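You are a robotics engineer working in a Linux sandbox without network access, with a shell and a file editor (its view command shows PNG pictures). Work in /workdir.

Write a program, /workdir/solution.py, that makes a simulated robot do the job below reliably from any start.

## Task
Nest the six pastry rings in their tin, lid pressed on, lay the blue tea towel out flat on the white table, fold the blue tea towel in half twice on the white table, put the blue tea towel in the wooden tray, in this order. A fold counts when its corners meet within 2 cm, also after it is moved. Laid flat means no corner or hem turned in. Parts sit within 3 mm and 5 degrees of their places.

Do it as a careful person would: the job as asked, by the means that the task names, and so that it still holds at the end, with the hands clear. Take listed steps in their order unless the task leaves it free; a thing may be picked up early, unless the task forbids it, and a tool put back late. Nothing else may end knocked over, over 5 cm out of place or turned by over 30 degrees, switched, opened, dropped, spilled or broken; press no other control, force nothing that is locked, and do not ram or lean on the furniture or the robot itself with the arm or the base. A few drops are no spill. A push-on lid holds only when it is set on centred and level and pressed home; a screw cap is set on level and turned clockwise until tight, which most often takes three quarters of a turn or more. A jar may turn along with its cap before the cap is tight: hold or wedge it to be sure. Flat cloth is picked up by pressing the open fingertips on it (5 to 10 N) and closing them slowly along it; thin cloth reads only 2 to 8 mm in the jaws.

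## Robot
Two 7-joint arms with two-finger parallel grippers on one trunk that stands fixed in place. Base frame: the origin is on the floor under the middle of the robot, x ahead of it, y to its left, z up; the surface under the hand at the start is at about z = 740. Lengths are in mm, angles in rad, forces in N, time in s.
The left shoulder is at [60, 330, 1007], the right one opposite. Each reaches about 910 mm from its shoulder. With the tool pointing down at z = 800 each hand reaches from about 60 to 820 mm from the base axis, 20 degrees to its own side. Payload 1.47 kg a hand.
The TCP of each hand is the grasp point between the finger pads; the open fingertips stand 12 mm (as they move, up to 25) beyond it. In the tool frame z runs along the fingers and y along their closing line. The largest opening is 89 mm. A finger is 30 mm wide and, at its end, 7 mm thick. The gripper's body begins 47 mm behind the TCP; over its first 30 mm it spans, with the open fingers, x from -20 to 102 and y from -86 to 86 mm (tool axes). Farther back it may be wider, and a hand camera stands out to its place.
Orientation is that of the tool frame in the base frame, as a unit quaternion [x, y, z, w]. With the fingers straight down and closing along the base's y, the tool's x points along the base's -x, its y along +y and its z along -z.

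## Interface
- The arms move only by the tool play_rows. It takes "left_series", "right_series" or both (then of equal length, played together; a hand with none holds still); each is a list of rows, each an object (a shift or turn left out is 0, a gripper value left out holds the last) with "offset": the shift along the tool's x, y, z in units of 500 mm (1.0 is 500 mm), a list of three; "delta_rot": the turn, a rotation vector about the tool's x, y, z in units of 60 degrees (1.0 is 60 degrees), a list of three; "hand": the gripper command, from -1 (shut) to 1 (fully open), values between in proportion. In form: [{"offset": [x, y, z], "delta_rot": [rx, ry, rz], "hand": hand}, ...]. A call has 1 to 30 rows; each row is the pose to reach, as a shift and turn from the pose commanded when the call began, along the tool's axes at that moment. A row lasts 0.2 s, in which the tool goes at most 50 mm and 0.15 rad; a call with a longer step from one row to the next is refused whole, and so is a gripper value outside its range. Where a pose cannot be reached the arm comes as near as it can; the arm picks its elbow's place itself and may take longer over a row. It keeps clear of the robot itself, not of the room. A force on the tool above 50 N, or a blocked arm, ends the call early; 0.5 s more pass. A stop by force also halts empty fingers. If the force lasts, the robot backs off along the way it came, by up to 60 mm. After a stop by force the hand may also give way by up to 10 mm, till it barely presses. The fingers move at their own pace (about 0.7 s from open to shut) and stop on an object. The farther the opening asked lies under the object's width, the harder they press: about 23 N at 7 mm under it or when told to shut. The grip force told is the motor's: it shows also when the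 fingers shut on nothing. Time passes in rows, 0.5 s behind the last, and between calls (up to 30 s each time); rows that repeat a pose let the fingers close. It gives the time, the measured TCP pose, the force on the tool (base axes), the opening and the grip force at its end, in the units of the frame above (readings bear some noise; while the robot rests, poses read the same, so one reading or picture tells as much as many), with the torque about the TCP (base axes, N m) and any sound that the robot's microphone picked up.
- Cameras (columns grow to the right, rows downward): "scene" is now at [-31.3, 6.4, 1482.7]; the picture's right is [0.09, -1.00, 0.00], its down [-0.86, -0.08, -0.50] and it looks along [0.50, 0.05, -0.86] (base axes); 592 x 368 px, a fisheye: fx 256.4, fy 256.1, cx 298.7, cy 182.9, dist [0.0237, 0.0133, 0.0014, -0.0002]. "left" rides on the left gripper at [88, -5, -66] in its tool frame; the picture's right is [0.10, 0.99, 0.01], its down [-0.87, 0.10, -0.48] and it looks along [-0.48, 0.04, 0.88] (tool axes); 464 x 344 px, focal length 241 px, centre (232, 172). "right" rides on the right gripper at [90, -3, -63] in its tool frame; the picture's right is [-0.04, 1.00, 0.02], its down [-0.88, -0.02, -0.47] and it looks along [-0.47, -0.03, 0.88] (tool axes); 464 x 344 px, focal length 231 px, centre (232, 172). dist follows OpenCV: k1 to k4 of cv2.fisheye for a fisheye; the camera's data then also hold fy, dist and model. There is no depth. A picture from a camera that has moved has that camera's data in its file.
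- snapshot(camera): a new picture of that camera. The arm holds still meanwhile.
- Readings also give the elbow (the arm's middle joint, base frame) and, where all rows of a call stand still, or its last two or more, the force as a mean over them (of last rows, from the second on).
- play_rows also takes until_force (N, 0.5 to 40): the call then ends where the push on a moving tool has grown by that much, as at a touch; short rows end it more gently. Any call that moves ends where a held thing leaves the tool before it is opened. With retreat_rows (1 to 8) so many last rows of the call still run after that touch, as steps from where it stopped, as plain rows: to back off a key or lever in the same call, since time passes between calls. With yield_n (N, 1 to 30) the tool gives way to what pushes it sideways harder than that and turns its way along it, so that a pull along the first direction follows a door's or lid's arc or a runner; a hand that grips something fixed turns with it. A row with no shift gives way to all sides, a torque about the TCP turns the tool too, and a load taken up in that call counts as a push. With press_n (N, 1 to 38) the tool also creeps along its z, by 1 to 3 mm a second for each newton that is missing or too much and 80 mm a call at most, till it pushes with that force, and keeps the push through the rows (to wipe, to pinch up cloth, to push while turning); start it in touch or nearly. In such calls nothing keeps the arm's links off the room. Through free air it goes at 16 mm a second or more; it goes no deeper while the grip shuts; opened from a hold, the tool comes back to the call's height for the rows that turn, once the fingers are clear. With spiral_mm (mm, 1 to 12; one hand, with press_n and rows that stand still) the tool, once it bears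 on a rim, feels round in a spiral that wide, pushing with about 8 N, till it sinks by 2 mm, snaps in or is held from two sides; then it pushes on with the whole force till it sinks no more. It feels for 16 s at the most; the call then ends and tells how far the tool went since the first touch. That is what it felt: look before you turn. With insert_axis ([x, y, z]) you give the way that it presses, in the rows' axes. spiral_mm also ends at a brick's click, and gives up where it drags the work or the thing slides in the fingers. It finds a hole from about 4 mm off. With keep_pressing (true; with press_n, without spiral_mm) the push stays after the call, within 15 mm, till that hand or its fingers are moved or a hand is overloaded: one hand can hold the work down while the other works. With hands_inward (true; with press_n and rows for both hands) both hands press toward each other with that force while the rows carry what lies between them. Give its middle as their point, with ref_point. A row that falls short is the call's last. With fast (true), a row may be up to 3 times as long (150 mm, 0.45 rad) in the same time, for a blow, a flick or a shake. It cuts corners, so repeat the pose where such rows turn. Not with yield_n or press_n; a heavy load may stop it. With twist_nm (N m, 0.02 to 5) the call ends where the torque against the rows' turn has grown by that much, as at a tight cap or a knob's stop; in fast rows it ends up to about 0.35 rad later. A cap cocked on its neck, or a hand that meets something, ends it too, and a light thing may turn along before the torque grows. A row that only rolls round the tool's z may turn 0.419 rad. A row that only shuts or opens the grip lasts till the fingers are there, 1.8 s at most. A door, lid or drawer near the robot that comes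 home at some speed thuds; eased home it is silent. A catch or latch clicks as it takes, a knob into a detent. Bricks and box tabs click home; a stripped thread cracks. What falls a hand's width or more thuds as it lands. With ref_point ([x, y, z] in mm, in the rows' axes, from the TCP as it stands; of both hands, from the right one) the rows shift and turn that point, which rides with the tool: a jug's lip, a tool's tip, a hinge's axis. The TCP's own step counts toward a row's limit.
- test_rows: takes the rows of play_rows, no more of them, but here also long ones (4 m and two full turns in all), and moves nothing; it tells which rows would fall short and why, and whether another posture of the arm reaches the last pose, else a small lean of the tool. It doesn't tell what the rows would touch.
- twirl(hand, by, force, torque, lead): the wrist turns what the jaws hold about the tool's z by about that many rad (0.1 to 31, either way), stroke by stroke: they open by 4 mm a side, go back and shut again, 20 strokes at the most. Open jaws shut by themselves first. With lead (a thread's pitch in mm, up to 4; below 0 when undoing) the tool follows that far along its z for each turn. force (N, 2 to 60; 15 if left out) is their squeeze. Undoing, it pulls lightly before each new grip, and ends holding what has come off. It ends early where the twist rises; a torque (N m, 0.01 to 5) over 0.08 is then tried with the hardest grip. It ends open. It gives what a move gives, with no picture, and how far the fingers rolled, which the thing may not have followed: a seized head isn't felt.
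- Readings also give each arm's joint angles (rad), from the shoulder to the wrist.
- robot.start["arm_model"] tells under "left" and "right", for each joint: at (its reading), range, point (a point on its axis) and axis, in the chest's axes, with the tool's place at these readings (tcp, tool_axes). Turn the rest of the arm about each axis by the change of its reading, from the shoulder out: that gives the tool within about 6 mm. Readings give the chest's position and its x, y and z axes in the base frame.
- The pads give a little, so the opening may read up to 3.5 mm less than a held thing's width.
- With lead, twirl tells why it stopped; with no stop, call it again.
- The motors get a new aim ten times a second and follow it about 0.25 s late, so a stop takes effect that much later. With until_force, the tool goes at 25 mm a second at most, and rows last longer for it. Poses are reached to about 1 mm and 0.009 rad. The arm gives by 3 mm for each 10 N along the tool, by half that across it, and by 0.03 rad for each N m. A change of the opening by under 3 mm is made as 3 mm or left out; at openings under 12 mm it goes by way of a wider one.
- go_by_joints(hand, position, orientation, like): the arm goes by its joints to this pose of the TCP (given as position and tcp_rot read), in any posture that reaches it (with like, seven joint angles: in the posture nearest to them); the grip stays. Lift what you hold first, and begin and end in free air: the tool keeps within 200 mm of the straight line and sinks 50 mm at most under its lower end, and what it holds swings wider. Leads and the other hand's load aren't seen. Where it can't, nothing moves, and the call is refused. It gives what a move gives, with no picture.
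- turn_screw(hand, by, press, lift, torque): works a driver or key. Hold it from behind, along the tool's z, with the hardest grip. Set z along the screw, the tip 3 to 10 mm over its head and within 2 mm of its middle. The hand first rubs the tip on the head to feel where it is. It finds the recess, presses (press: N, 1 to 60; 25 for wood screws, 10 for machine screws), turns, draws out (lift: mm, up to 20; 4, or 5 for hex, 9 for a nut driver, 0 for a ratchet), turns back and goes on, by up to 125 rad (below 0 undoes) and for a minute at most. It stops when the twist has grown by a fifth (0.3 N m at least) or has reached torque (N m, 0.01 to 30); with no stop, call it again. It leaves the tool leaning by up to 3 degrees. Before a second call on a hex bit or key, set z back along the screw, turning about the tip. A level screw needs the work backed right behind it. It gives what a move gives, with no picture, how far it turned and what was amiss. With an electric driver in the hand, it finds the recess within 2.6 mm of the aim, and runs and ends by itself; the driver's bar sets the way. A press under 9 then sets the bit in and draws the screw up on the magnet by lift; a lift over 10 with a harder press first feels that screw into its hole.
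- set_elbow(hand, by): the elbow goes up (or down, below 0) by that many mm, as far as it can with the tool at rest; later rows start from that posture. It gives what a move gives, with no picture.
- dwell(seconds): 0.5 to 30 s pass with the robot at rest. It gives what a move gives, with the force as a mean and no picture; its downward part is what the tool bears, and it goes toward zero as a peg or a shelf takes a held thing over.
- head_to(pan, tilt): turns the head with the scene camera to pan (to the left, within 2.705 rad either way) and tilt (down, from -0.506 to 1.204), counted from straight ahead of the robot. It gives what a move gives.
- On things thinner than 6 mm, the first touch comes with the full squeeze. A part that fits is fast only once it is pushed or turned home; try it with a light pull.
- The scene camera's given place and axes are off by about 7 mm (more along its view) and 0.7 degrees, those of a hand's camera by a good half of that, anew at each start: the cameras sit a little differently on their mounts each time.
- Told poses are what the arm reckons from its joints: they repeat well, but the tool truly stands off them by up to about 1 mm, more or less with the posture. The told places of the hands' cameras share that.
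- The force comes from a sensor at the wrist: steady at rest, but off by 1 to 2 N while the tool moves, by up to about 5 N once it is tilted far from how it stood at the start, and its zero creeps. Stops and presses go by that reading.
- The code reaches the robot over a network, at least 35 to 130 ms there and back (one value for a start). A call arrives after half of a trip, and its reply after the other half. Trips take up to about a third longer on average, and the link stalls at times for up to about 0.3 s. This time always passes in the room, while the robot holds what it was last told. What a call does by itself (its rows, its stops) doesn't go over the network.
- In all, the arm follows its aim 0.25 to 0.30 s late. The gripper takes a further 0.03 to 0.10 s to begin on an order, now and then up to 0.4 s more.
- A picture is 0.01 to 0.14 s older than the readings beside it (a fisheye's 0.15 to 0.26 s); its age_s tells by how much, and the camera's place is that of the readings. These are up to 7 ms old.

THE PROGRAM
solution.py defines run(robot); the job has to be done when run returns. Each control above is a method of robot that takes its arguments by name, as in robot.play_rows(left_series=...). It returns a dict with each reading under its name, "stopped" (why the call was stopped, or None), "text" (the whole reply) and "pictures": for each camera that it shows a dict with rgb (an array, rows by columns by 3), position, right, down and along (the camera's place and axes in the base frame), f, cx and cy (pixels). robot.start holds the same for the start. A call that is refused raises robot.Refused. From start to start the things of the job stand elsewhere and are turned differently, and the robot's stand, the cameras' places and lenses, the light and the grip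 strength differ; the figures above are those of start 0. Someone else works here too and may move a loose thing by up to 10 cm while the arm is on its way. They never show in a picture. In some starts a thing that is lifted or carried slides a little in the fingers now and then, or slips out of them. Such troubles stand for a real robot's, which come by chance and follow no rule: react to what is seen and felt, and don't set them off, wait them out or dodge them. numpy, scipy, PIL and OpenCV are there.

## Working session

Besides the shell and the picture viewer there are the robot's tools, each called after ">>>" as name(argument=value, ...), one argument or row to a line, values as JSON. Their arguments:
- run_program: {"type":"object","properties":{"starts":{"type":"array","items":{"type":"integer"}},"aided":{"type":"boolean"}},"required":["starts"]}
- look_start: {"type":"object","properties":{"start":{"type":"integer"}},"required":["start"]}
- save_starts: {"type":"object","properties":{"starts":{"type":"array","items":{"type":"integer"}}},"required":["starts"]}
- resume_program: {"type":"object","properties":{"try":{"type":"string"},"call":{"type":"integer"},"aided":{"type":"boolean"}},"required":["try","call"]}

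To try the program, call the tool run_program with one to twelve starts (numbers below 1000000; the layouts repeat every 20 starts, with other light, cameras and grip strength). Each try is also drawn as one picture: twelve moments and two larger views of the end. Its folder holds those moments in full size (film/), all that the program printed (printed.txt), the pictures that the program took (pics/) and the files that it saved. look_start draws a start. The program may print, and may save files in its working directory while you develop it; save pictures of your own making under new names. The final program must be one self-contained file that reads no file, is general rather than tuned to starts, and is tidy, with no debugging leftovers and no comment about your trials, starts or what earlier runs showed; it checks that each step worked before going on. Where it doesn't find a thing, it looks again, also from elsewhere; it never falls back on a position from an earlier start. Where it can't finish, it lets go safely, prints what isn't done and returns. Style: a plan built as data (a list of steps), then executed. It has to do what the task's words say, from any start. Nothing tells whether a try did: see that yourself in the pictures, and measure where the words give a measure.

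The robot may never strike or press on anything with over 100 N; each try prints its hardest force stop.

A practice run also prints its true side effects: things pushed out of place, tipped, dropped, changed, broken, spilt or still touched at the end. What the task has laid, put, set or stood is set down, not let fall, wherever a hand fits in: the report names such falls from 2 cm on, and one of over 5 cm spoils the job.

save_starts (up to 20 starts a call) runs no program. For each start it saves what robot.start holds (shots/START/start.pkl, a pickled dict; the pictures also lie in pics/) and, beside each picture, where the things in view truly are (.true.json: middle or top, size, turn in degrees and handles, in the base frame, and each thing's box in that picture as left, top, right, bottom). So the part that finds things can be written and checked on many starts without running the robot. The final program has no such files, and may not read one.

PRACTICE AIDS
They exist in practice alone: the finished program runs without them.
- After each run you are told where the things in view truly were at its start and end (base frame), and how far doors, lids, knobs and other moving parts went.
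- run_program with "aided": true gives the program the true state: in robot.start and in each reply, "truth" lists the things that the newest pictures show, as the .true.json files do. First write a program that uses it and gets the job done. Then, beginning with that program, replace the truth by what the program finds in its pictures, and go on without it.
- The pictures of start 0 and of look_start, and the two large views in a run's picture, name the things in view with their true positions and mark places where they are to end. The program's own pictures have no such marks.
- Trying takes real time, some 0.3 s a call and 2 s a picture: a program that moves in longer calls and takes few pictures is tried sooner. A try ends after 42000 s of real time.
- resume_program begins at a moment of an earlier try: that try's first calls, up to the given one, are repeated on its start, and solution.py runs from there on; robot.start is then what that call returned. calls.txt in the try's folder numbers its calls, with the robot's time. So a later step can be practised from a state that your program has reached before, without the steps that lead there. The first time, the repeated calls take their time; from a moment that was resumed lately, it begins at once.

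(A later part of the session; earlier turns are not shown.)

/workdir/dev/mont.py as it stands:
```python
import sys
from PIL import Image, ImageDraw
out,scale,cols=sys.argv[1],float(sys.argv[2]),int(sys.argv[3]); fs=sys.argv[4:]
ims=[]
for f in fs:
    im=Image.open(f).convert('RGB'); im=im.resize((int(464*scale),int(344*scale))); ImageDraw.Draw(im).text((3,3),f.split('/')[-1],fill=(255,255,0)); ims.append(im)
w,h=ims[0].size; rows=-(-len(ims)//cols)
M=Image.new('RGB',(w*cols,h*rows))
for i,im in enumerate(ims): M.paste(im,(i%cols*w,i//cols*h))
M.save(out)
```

```bash
cd /workdir && for s in 206 203 208; do echo $s; ls runs/114_start$s/pics | grep png | tail -52 | tr '\n' ' '; echo; done; cat dev/mk.sh; cat dev/y_base.py dev/lim.py dev/y6.py
```

```text
206
327_left.png 333_left.png 346_right.png 349_right.png 352_right.png 363_left.png 367_left.png 370_left.png 378_scene.png 383_left.png 385_left.png 392_scene.png 401_left.png 402_right.png 415_left.png 416_right.png 421_left.png 422_right.png 433_left.png 434_right.png 436_left.png 437_right.png 439_left.png 440_right.png 450_left.png 451_right.png 453_left.png 454_right.png 460_left.png 461_right.png 479_left.png 480_right.png 482_left.png 483_right.png 497_left.png 498_right.png 501_left.png 502_right.png 514_left.png 515_right.png 517_left.png 518_right.png 522_scene.png 524_right.png 533_right.png 561_scene.png 563_right.png 566_scene.png 568_right.png 577_right.png 580_scene.png 582_right.png 
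203
380_right.png 382_right.png 393_scene.png 398_right.png 400_right.png 407_scene.png 414_left.png 415_right.png 420_left.png 421_right.png 438_left.png 439_right.png 444_left.png 445_right.png 456_left.png 457_right.png 465_left.png 466_right.png 468_left.png 469_right.png 471_left.png 472_right.png 482_left.png 483_right.png 489_left.png 490_right.png 492_left.png 493_right.png 498_left.png 499_right.png 518_left.png 519_right.png 521_left.png 522_right.png 534_left.png 535_right.png 537_left.png 538_right.png 548_left.png 549_right.png 551_left.png 552_right.png 556_scene.png 558_right.png 567_right.png 599_scene.png 601_right.png 603_scene.png 605_right.png 614_right.png 617_scene.png 619_right.png 
208
187_right.png 189_right.png 198_left.png 204_left.png 206_left.png 219_scene.png 224_right.png 226_right.png 235_scene.png 241_scene.png 249_left.png 250_right.png 263_left.png 264_right.png 269_left.png 270_right.png 282_left.png 283_right.png 289_left.png 290_right.png 292_left.png 293_right.png 295_left.png 296_right.png 307_left.png 308_right.png 310_left.png 311_right.png 317_left.png 318_right.png 336_left.png 337_right.png 339_left.png 340_right.png 354_left.png 355_right.png 357_left.png 358_right.png 367_left.png 368_right.png 370_left.png 371_right.png 375_scene.png 377_right.png 386_right.png 418_scene.png 420_right.png 422_scene.png 424_right.png 433_right.png 436_scene.png 438_right.png 
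#!/bin/bash
# usage: mk.sh experiment.py  -> solution.py = src + helpers + experiment
cd /workdir; cat src/*.py dev/x_base.py "$@" > solution.py; python3 -m py_compile solution.py
import inspect as _insp, traceback
def _fmt(x):
    if isinstance(x,Part): return 'Part(%s r%.0f %.2f)'%(r1(x.centre),x.radius,x.score)
    if isinstance(x,Tip): return 'Tip(%s to%.0f a%.2f)'%(r1(x.place),np.degrees(bearing(x.inward)),x.angle)
    if isinstance(x,Sheet): return 'Sheet(%s blunt%s sides%s flaw%.1f)'%(x.corners.astype(int).tolist(),x.blunt.round().astype(int).tolist(),np.linalg.norm(x.corners-np.roll(x.corners,-1,0),axis=1).astype(int).tolist(),x.flaw)
    if isinstance(x,Frame): return 'Frame(%s %.1f)'%(r1(x.origin),np.degrees(x.yaw))
    if isinstance(x,np.ndarray): return str(r1(x)) if x.size<13 else 'array%s'%(x.shape,)
    if isinstance(x,(float,np.floating)): return '%.2f'%x
    if isinstance(x,(tuple,list)): return '('+', '.join(map(_fmt,x[:12]))+')'
    if isinstance(x,dict): return '{'+', '.join(k+':'+_fmt(v) for k,v in x.items())+'}'
    if isinstance(x,(View,Grid)) or hasattr(x,'rig'): return '.'
    return str(x)[:300]
def traced(f,name,after=None):
    def w(*a,**k):
        old=STATE['tag']; STATE['tag']=name
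        try: r=f(*a,**k)
        finally: STATE['tag']=old
        log('<',name,_fmt(a),'->',_fmt(r),after(*a) if after else ''); return r
    return w
def trace(cls,*names,after=None):
    for n in names:
        if cls is None: globals()[n]=traced(globals()[n],n,after)
        else: setattr(cls,n,traced(getattr(cls,n),n,after))
def tintruth(*a):
    if 'ring tin' not in TRUTH: return ''
    c=np.array(TRUTH['ring tin']['centre'])
    return 'TRUE tin %s '%c[:2]+' '.join('%s%s/%s'%(k[:7],(np.array(t['centre'])-c).astype(int),t.get('tilt')) for k,t in TRUTH.items() if ('pastry' in k or 'lid' in k) and distance(t['centre'][:2],c[:2])<45)
trace(Bench,'touch_table','find_tray','note','calibrate',after=lambda b,*a:_fmt((b.z,b.table,b.tray,b.parts)))
trace(None,'find_toppled'); trace(TinWork,'inspect','pick','stand_up','land','set_down','centre_ring','lower_into_tin')
trace(TinWork,'measure_nested','fetch',after=lambda t,*a:_fmt((t.tin,t.hollow))+tintruth())
trace(None,'trace_nested')
def _tw(*a):
    t=TRUTH.get('blue tea towel'); return 'TOWEL %s open %s'%(np.array(t['own_corners']).astype(int).tolist(),t['lies_open']) if t else ''
trace(TowelWork,*[n for n in vars(TowelWork) if n.startswith(('take_','open_','lay_','fold','put_','check','hang','square','sheet','slide','lying','untw','draw_'))],after=_tw)
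trace(None,'fit_sheet',after=_tw)
trace(Hands,'stretch','gather','scoop','clasp','press','slide',after=lambda h,*a:_fmt([h.rig.opening(k) for k in HANDS]))
def save_state(b):
    log('STATE',STATE['calls'],repr(dict(z=float(b.z),table=(b.table.origin.tolist(),float(b.table.yaw)),tray=(b.tray.origin.tolist(),float(b.tray.yaw)),tin=b.tin.centre.tolist(),mount={h:m.tolist() for h,m in b.rig.mount.items()},white={h:m.tolist() for h,m in b.rig.white.items()})))
def load_state(b,s):
    b.z=s['z']; b.table=Frame(np.array(s['table'][0]),s['table'][1]); b.tray=Frame(np.array(s['tray'][0]),s['tray'][1]); b.tin=Part(np.array(s['tin']),TIN_RADIUS,1); b.rig.mount={h:np.array(m) for h,m in s['mount'].items()}; b.rig.white={h:np.array(m) for h,m in s['white'].items()}
LIMIT_MIN=80
# full plan with logging and a wall-clock limit
T0=time.time(); LIMIT=LIMIT_MIN*60
_succ=succeeds; _mk=make_plan; B=[]
class TimeUp(Exception): pass
def make_plan(b): B.append(b); return _mk(b)
def succeeds(step,action):
    b=B[0]
    if action is step.work:
        if time.time()-T0>LIMIT and 'flat' in step.name: raise TimeUp
        if 'flat' in step.name and len(B)==1: B.append(0); save_state(b)
        log('STEP',step.name,'call',STATE['calls'],'min %.0f'%((time.time()-T0)/60))
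    try:
        if action: action()
    except Stuck as e:
        log('STUCK',e); print(step.name+':',str(e)[-70:]); return False
    return True
def _after(name,cams):
    f=getattr(TowelWork,name)
    def w(self,*a):
        r=f(self,*a)
        for c in cams: snap(self.rig,c,'after_'+name)
        towel(name); return r
    setattr(TowelWork,name,w)
_after('lay_flat',HANDS)
_run=run
def run(robot):
    try: _run(robot)
    except TimeUp: print('time up')
```

```bash
cd /workdir && P=runs/114_start206/pics; python dev/mont.py view/m.png 0.8 4 $P/439_left.png $P/440_right.png $P/450_left.png $P/451_right.png $P/460_left.png $P/461_right.png $P/482_left.png $P/483_right.png $P/497_left.png $P/498_right.png $P/514_left.png $P/515_right.png $P/517_left.png $P/518_right.png $P/563_right.png $P/582_right.png
```

```text
(no output)
```

View /workdir/view/m.png

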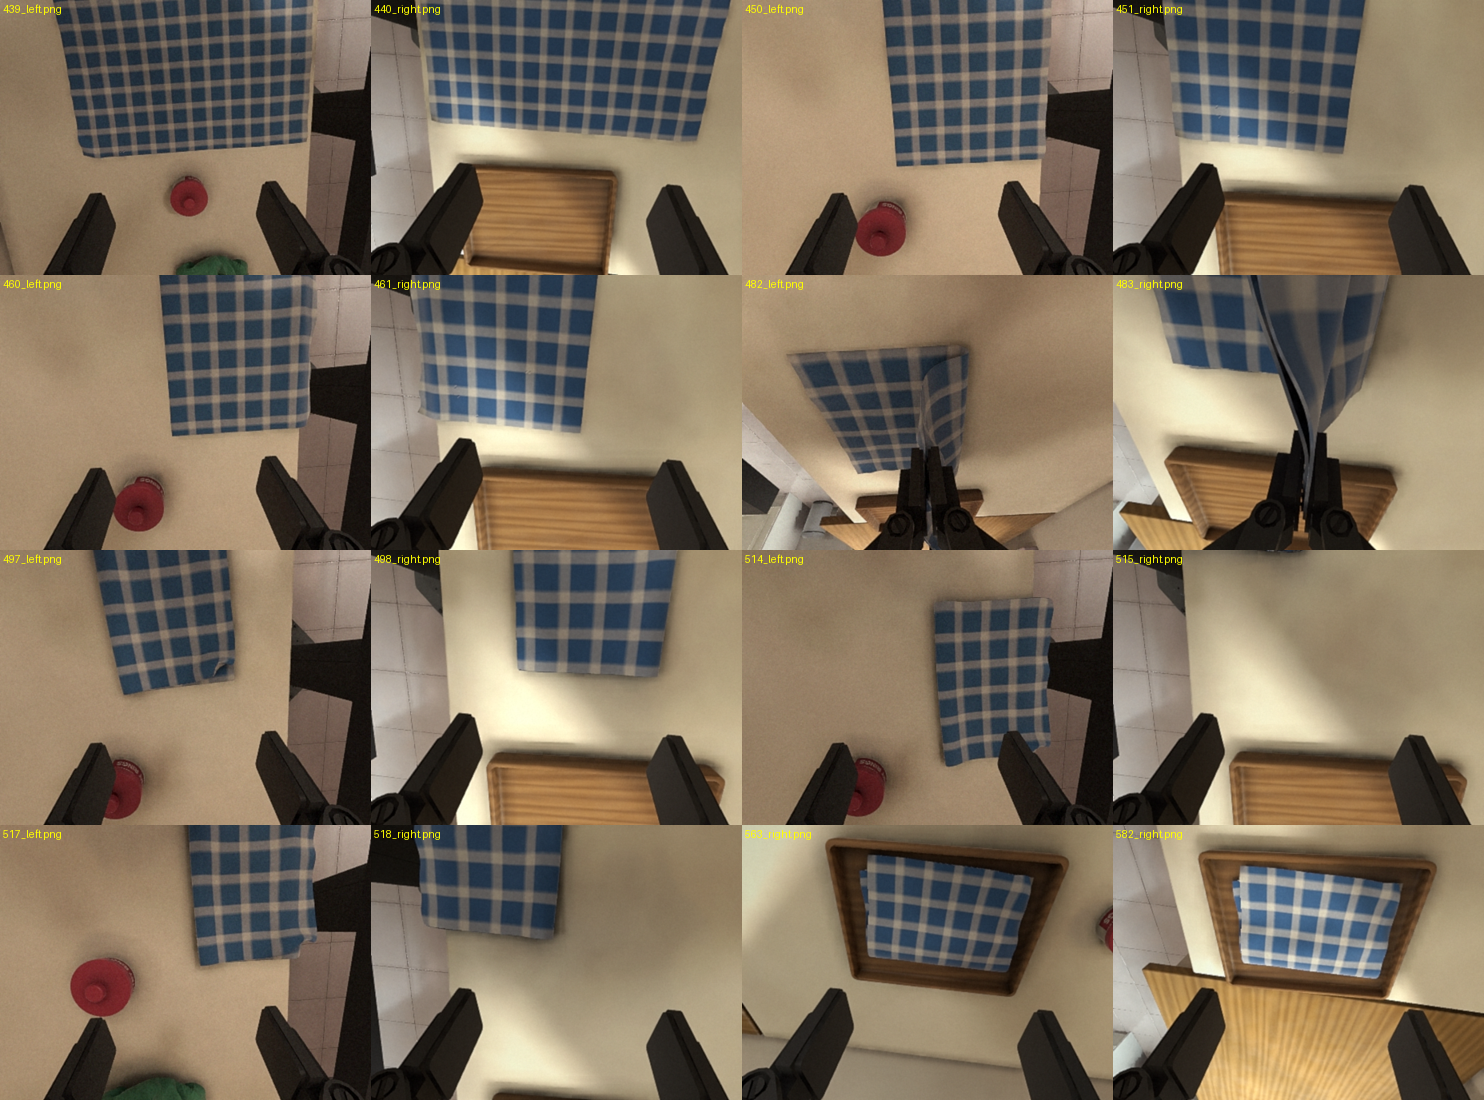

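```bash
cd /workdir && P=runs/114_start203/pics; python dev/mont.py view/m.png 0.8 4 $P/414_left.png $P/415_right.png $P/420_left.png $P/421_right.png $P/438_left.png $P/439_right.png $P/471_left.png $P/472_right.png $P/482_left.png $P/483_right.png $P/489_left.png $P/490_right.png $P/534_left.png $P/535_right.png $P/551_left.png $P/619_right.png; cat runs/114_start203/printed.txt; cat dev/x_base.py
```

```text
lay the towel out flat: the hands do not have the towel by its corners
lay the towel out flat: the towel does not lie flat
fold the towel in half: the towel does not lie squarely folded
Done.
# ---- experiment helpers (never in the final program)
import time, pickle
LOG=open('log.txt','w')
def log(*a): print(*a,file=LOG,flush=True)
def r1(a): return np.round(np.asarray(a,float),1).tolist()
TRUTH={}
_call=Rig.call
STATE=dict(n=0,calls=0,tag='')
def call(self,control,**kw):
    t=time.time(); r=_call(self,control,**kw); STATE['calls']+=1
    for th in (r.get('truth') or []): TRUTH[th['name']]=th
    if control=='snapshot':
        STATE['n']+=1
        pickle.dump(dict(pic=r['pictures'][kw['camera']],truth=r.get('truth'),mount=self.mount.get(kw['camera']),white=self.white.get(kw['camera']),now={k:v for k,v in self.now.items() if k not in('pictures','truth')}),open('snap_%03d_%s_%s.pkl'%(STATE['n'],kw['camera'],STATE['tag']),'wb'))
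        log('  #%d snap %d %s'%(STATE['calls'],STATE['n'],kw['camera']))
    elif 'left_position' in r:
        hs=[h for h in HANDS if h+'_series' in kw or kw.get('hand')==h]
        log('  #%d'%STATE['calls'],control[:4],len(kw.get(hs[0]+'_series',[])) if hs else '',{k:v for k,v in kw.items() if 'series' not in k and k not in('like','orientation')} or '','t=%.0f real %.1f'%(r['time'],time.time()-t),(r['stopped'] or '')[:105]+(' J%s %s'%(r['left_joint angles'],r['right_joint angles']) if 'its limit' in (r['stopped'] or '') else ''),'REACH '+r['text'][max(0,r['text'].find('out of reach')-40):][:230] if 'out of reach' in r['text'] else '','HEARD '+r['text'].split('heard')[1][:20] if 'heard' in r['text'] else '',*[(h[0],r1(r[h+'_position']),r[h+'_contact_force'],r[h+'_gripper_width']) for h in hs])
    if 'left_position' in r and any(th['name']=='blue tea towel' for th in r.get('truth') or []):
        print(repr((STATE['calls'],STATE['tag'],TRUTH['blue tea towel']['own_corners'],TRUTH['blue tea towel']['top_z'],[r1(r[h+'_position'])+[r[h+'_gripper_width']] for h in HANDS])),file=CLOG,flush=True)
    return r
CLOG=open('corners.txt','w')
Rig.call=call
def snap(g,cam,tag=''):
    STATE['tag']=tag; v=g.look(cam); STATE['tag']=''; return v
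def towel(tag=''):
    t=TRUTH['blue tea towel']; c=np.array(t['own_corners'])
    log('TOWEL',tag,c.astype(int).tolist(),'open',t['lies_open'],'top',t['top_z'],'sides',[int(distance(c[i],c[(i+1)%4])) for i in range(4)],{k:v for k,v in t.items() if k not in('name','centre','corners','own_corners','lies_open','top_z','box')})
    return c
def begin(robot):
    for th in (robot.start.get('truth') or []): TRUTH[th['name']]=th
    return Rig(robot)
_paths=Rig.paths
def paths(self,goals,step,hold=0):
    P=_paths(self,goals,step,hold); n=len(next(iter(P.values())))
    Q={h:P.get(h,[self.aim[h]]*n) for h in HANDS}
    c=min(clearance(a,b) for a,b in zip(Q['left'],Q['right'])); sl=min(arm_slack(h,t) for h in P for t in P[h])
    if c<25 or sl<-6: log('  ! clearance %.0f slack %.0f'%(c,sl))
    return P
Rig.paths=paths
```

View /workdir/view/m.png

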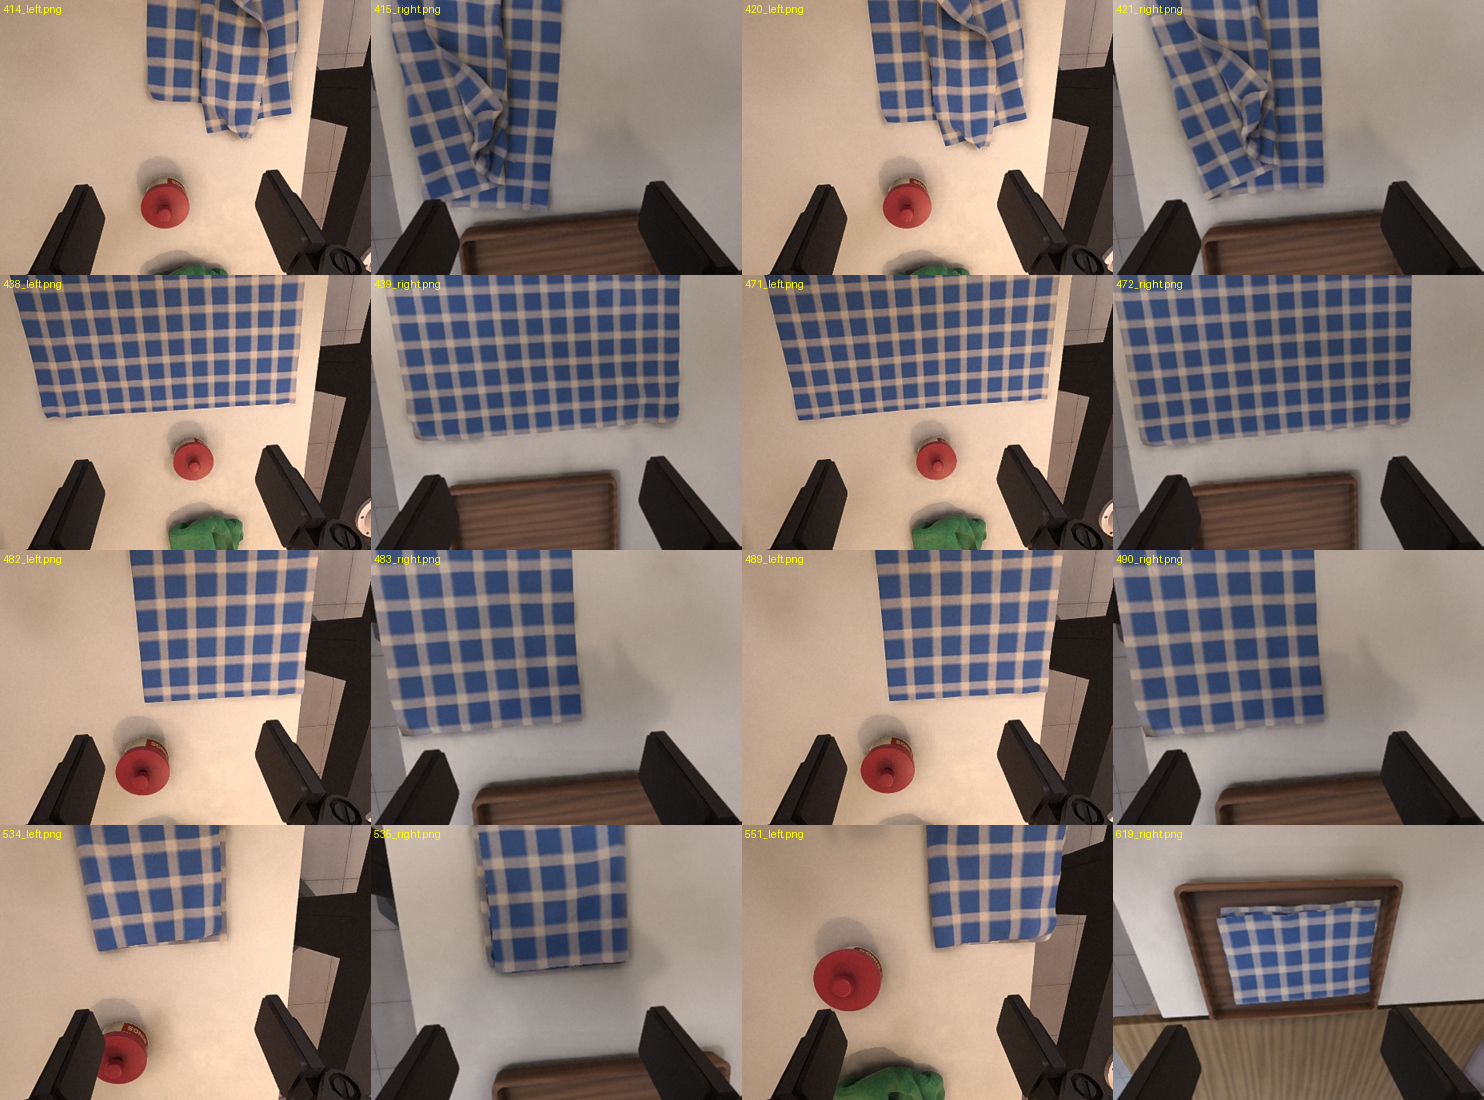

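```bash
cd /workdir && ls runs/114_start204/pics | grep png | sort -n | sed 's/.png//; s/_left/L/; s/_right/R/; s/_scene/S/' | tr '\n' ' '
```

```text
000L 000R 000S 006S 007S 009R 012L 013R 015L 016R 018L 019R 022L 023R 025L 026R 028L 029R 032L 033R 046L 048L 050L 058L 064L 067L 074L 081L 087L 090L 097L 103L 108R 117L 119L 121L 125R 127R 140L 147L 153L 155L 162L 167L 169L 176L 182L 184L 191L 202S 204R 206R 215L 219L 221L 231S 236L 243L 246L 249L 259S 264R 266R 279S 293L 294R 298S 300R 302R 311L 321R 331L 334L 336L 342L 361L 362R 365S 367R 369R 378L 382L 384L 393S 398L 404L 407L 410L 419S 424L 426L 430L 443L 444R 446L 447R 450S 452R 455R 462L 465L 467L 476S 481R 487R 490R 493R 503S 508R 514R 517R 520R 530S 535R 541R 544R 547R 555S 560L 562L 578L 579R 582L 583R 586S 588R 592L 600L 607R 610R 614R 623S 628R 634R 637R 640R 648S 653R 659R 662R 665R 672S 677R 683R 686R 689R 698S 703R 709R 712R 715R 722S 727R 733R 736R 739R 748S 753R 756R 764S 772L 773R 778L 779R 784L 785R 789S 791R 794R 805L 812R 815R 818R 831L 834L 836L 844S 849R 855R 858R 860R 869S 874R 880R 883R 886R 895S 900R 906R 909R 912R 919S 924L 930L 933L 935L 944S 949R 951R 958S 966L 967R 973L 974R 980L 981R 984S 986R 988R 997L 1005L 1012R 1015R 1018R 1026S 1031R 1037R 1040R 1043R 1051S 1056R 1062R 1065R 1068R 1076S 1081L 1087L 1090L 1092L 1100S 1105L 1111L 1114L 1116L 1124S 1129L 1131L 1139S 1147L 1148R 1152L 1153R 1156S 1158R 1161R 1169R 1177L 1180L 1182L 1193R 1196R 1199R 1210L 1214L 1217L 1229R 1232R 1235R 1243S 1248L 1250L 1260R 1263R 1265R 1274S 1279R 1281R 1290S 1294S 1302L 1303R 1308L 1309R 1312S 1314R 1317L 1326R 1334R 1341L 1344L 1347L 1358R 1361R 1364R 1373S 1378L 1384L 1387L 1389L 1402R 1405R 1407R 1417S 1422R 1428R 1431R 1434R 1443S 1448R 1454R 1457R 1460R 1468S 1473R 1479R 1482R 1485R 1493S 1498R 1509L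 1510R 1514S 1516R 1518R 1526L 1529L 1531L 1540S 1545L 1551L 1554L 1556L 1566S 1571L 1577L 1580L 1582L 1592S 1597L 1603L 1606L 1608L 1618S 1623L 1629L 1632L 1634L 1643S 1648R 1654R 1657R 1659R 1670S 1675L 1681L 1684L 1687L 1696S 1701L 1710L 1711R 
```

```bash
cd /workdir && cat > dev/mm.sh <<'EOF'
#!/bin/bash
# mm.sh run_start scale cols 012L 013R ...
r=$1; sc=$2; co=$3; shift 3; P=runs/${r%_*}_start${r#*_}/pics; fs=""
for a in "$@"; do fs="$fs $P/$(echo $a | sed 's/L$/_left/; s/R$/_right/; s/S$/_scene/').png"; done
python dev/mont.py view/m.png $sc $co $fs
EOF
chmod +x dev/mm.sh; dev/mm.sh 114_204 0.62 5 204R 206R 221L 249L 264R 266R 279S 293L 300R 302R 342L 367R 369R 424L 426L 430L 450S 560L 562L 578L 756R 764S 772L 773R 951R 958S 966L 967R 1139S 1147L
```

```text
(no output)
```

View /workdir/view/m.png

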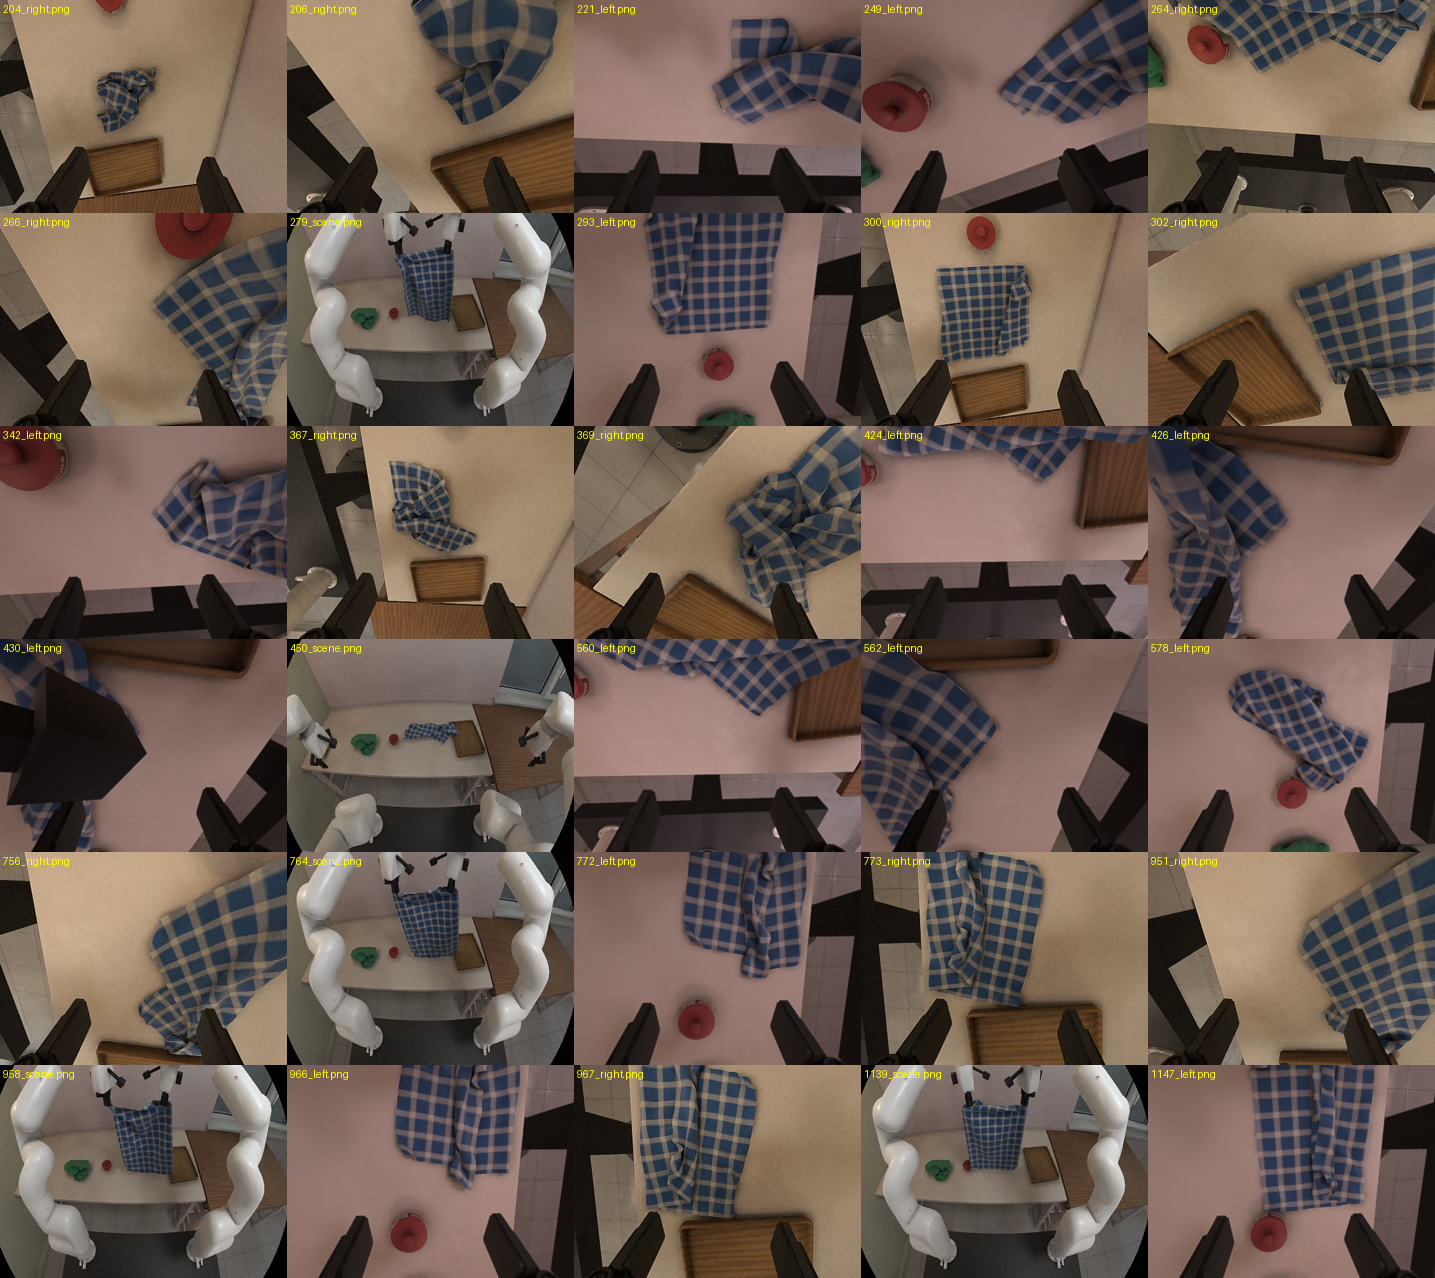

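```bash
cd /workdir && for s in 203 211 206 209; do echo; echo $s; ls runs/114_start$s/pics | grep png | sort -n | sed 's/.png//; s/_left/L/; s/_right/R/; s/_scene/S/' | awk '/S$/{n++} n>=4' | head -95 | tr '\n' ' '; done; cat runs/114_start204/pics/279_scene.json | head -40 | tr -d '\n '; sed -n '235,262p' runs/114_start204/calls.txt | tr '\n' ';'
```

```text
203
263S 265R 267R 277L 280L 283L 292S 297R 299R 321L 322R 326S 328R 331L 342R 350R 359L 362L 365L 377R 380R 382R 393S 398R 400R 407S 414L 415R 420L 421R 438L 439R 444L 445R 456L 457R 465L 466R 468L 469R 471L 472R 482L 483R 489L 490R 492L 493R 498L 499R 518L 519R 521L 522R 534L 535R 537L 538R 548L 549R 551L 552R 556S 558R 567R 599S 601R 603S 605R 614R 617S 619R 
211
163S 165R 167R 178L 181L 184L 197R 202R 204R 213S 218L 220L 242L 243R 248S 250R 253L 262R 265R 267R 276S 281R 283R 292S 299L 300R 307L 308R 313L 314R 327L 328R 333L 334R 345L 346R 348L 349R 351L 352R 363L 364R 366L 367R 372L 373R 391L 392R 394L 395R 407L 408R 410L 411R 420L 421R 423L 424R 428S 430R 439R 471S 473R 475S 477R 486R 489S 491R 
206
205S 207R 209R 221L 230R 234R 236R 249L 253L 255L 267S 272L 274L 282S 291L 292R 303L 304R 308S 310R 313R 320L 324L 327L 333L 346R 349R 352R 363L 367L 370L 378S 383L 385L 392S 401L 402R 415L 416R 421L 422R 433L 434R 436L 437R 439L 440R 450L 451R 453L 454R 460L 461R 479L 480R 482L 483R 497L 498R 501L 502R 514L 515R 517L 518R 522S 524R 533R 561S 563R 566S 568R 577R 580S 582R 
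209
210S 212R 216L 230R 239R 248L 252L 254L 269R 273R 275R 283S 288R 290R 299S 303S 310L 311R 318L 319R 321L 322R 325S 328R 330R 337L 342L 344L 357R 361R 363R 372S 377R 379R 391L 394L 397L 407S 412L 414L 422S 430L 431R 437L 438R 441S 443R 445R 453L 457L 459L 470S 475L 477L 484S 490S 498L 499R 505L 506R 520L 521R 526L 527R 538L 539R 541L 542R 547L 548R 551S 555L 556R 569L 570R 575L 576R 587L 588R 594L 595R 602L 603R 606L 607R 618L 619R 622L 623R 628L 629R 648L 649R 651L 652R {"position":[-21.5,-0.0,1493.6],"right":[-0.0002,-1.0,0.0],"down":[-0.7844,0.0001,-0.6203],"along":[0.6203,-0.0001,-0.7844],"f":251.7,"cx":286.9,"cy":182.3,"fy":251.4,"dist":[0.066,0.0146,0.0072,-0.0005],"model":"fisheye","age_s":0.233}235 413.6 s play_rows;236 414.8 s play_rows;237 415.9 s play_rows;238 416.9 s play_rows;239 418.0 s play_rows;240 419.1 s play_rows;241 420.2 s play_rows;242 420.3 s snapshot;243 427.0 s play_rows;244 427.9 s play_rows;245 429.3 s play_rows;246 430.1 s play_rows;247 431.4 s play_rows;248 435.1 s play_rows;249 436.3 s play_rows;250 442.9 s play_rows;251 444.1 s set_elbow;252 445.2 s set_elbow;253 448.6 s play_rows;254 450.0 s go_by_joints;255 450.1 s snapshot;256 450.2 s snapshot;257 454.0 s play_rows;258 455.1 s set_elbow;259 456.1 s set_elbow;260 456.2 s snapshot;261 460.3 s play_rows;262 460.4 s snapshot;
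```

```bash
cd /workdir && A=runs/114_start203/pics; B=runs/114_start211/pics; C=runs/114_start206/pics; D=runs/114_start209/pics; python dev/mont.py view/m.png 0.55 6 $A/267_right.png $A/283_left.png $A/292_scene.png $A/297_right.png $A/299_right.png $A/321_left.png $B/184_left.png $B/204_right.png $B/213_scene.png $B/218_left.png $B/220_left.png $B/242_left.png $C/236_right.png $C/255_left.png $C/272_left.png $C/274_left.png $C/282_scene.png $C/291_left.png $C/292_right.png $C/303_left.png $C/392_scene.png $C/401_left.png $C/402_right.png $C/415_left.png $D/299_scene.png $D/303_scene.png $D/310_left.png $D/311_right.png $D/430_left.png $D/431_right.png $D/498_left.png $D/499_right.png $D/541_left.png $D/542_right.png $D/606_left.png $D/607_right.png
```

```text
(no output)
```

View /workdir/view/m.png

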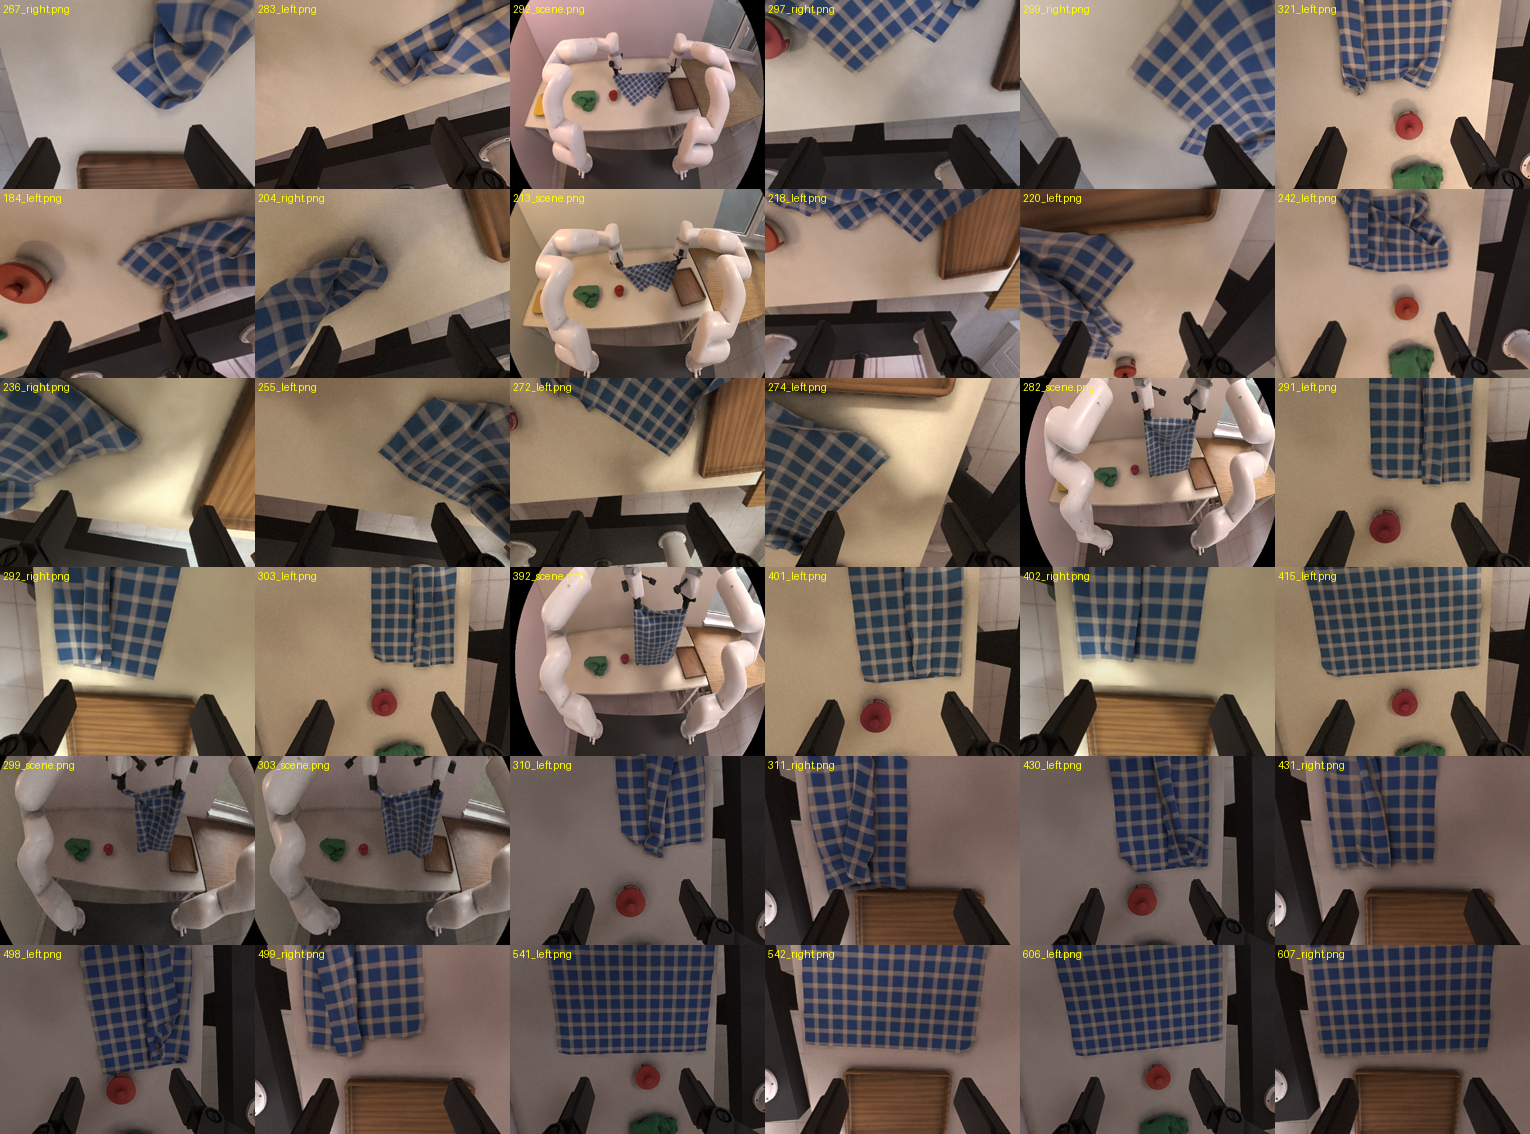

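>>> save_starts(
  starts=[200,201,202,203,204,205,206,207,208,209,210,211],
)

```text
shots/200: start.pkl, pics/000_scene.true.json, pics/000_right.true.json, pics/000_left.true.json
shots/201: start.pkl, pics/000_scene.true.json, pics/000_right.true.json, pics/000_left.true.json
shots/202: start.pkl, pics/000_scene.true.json, pics/000_right.true.json, pics/000_left.true.json
shots/203: start.pkl, pics/000_scene.true.json, pics/000_right.true.json, pics/000_left.true.json
shots/204: start.pkl, pics/000_scene.true.json, pics/000_right.true.json, pics/000_left.true.json
shots/205: start.pkl, pics/000_scene.true.json, pics/000_right.true.json, pics/000_left.true.json
shots/206: start.pkl, pics/000_scene.true.json, pics/000_right.true.json, pics/000_left.true.json
shots/207: start.pkl, pics/000_scene.true.json, pics/000_right.true.json, pics/000_left.true.json
shots/208: start.pkl, pics/000_scene.true.json, pics/000_right.true.json, pics/000_left.true.json
shots/209: start.pkl, pics/000_scene.true.json, pics/000_right.true.json, pics/000_left.true.json
shots/210: start.pkl, pics/000_scene.true.json, pics/000_right.true.json, pics/000_left.true.json
shots/211: start.pkl, pics/000_scene.true.json, pics/000_right.true.json, pics/000_left.true.json
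```

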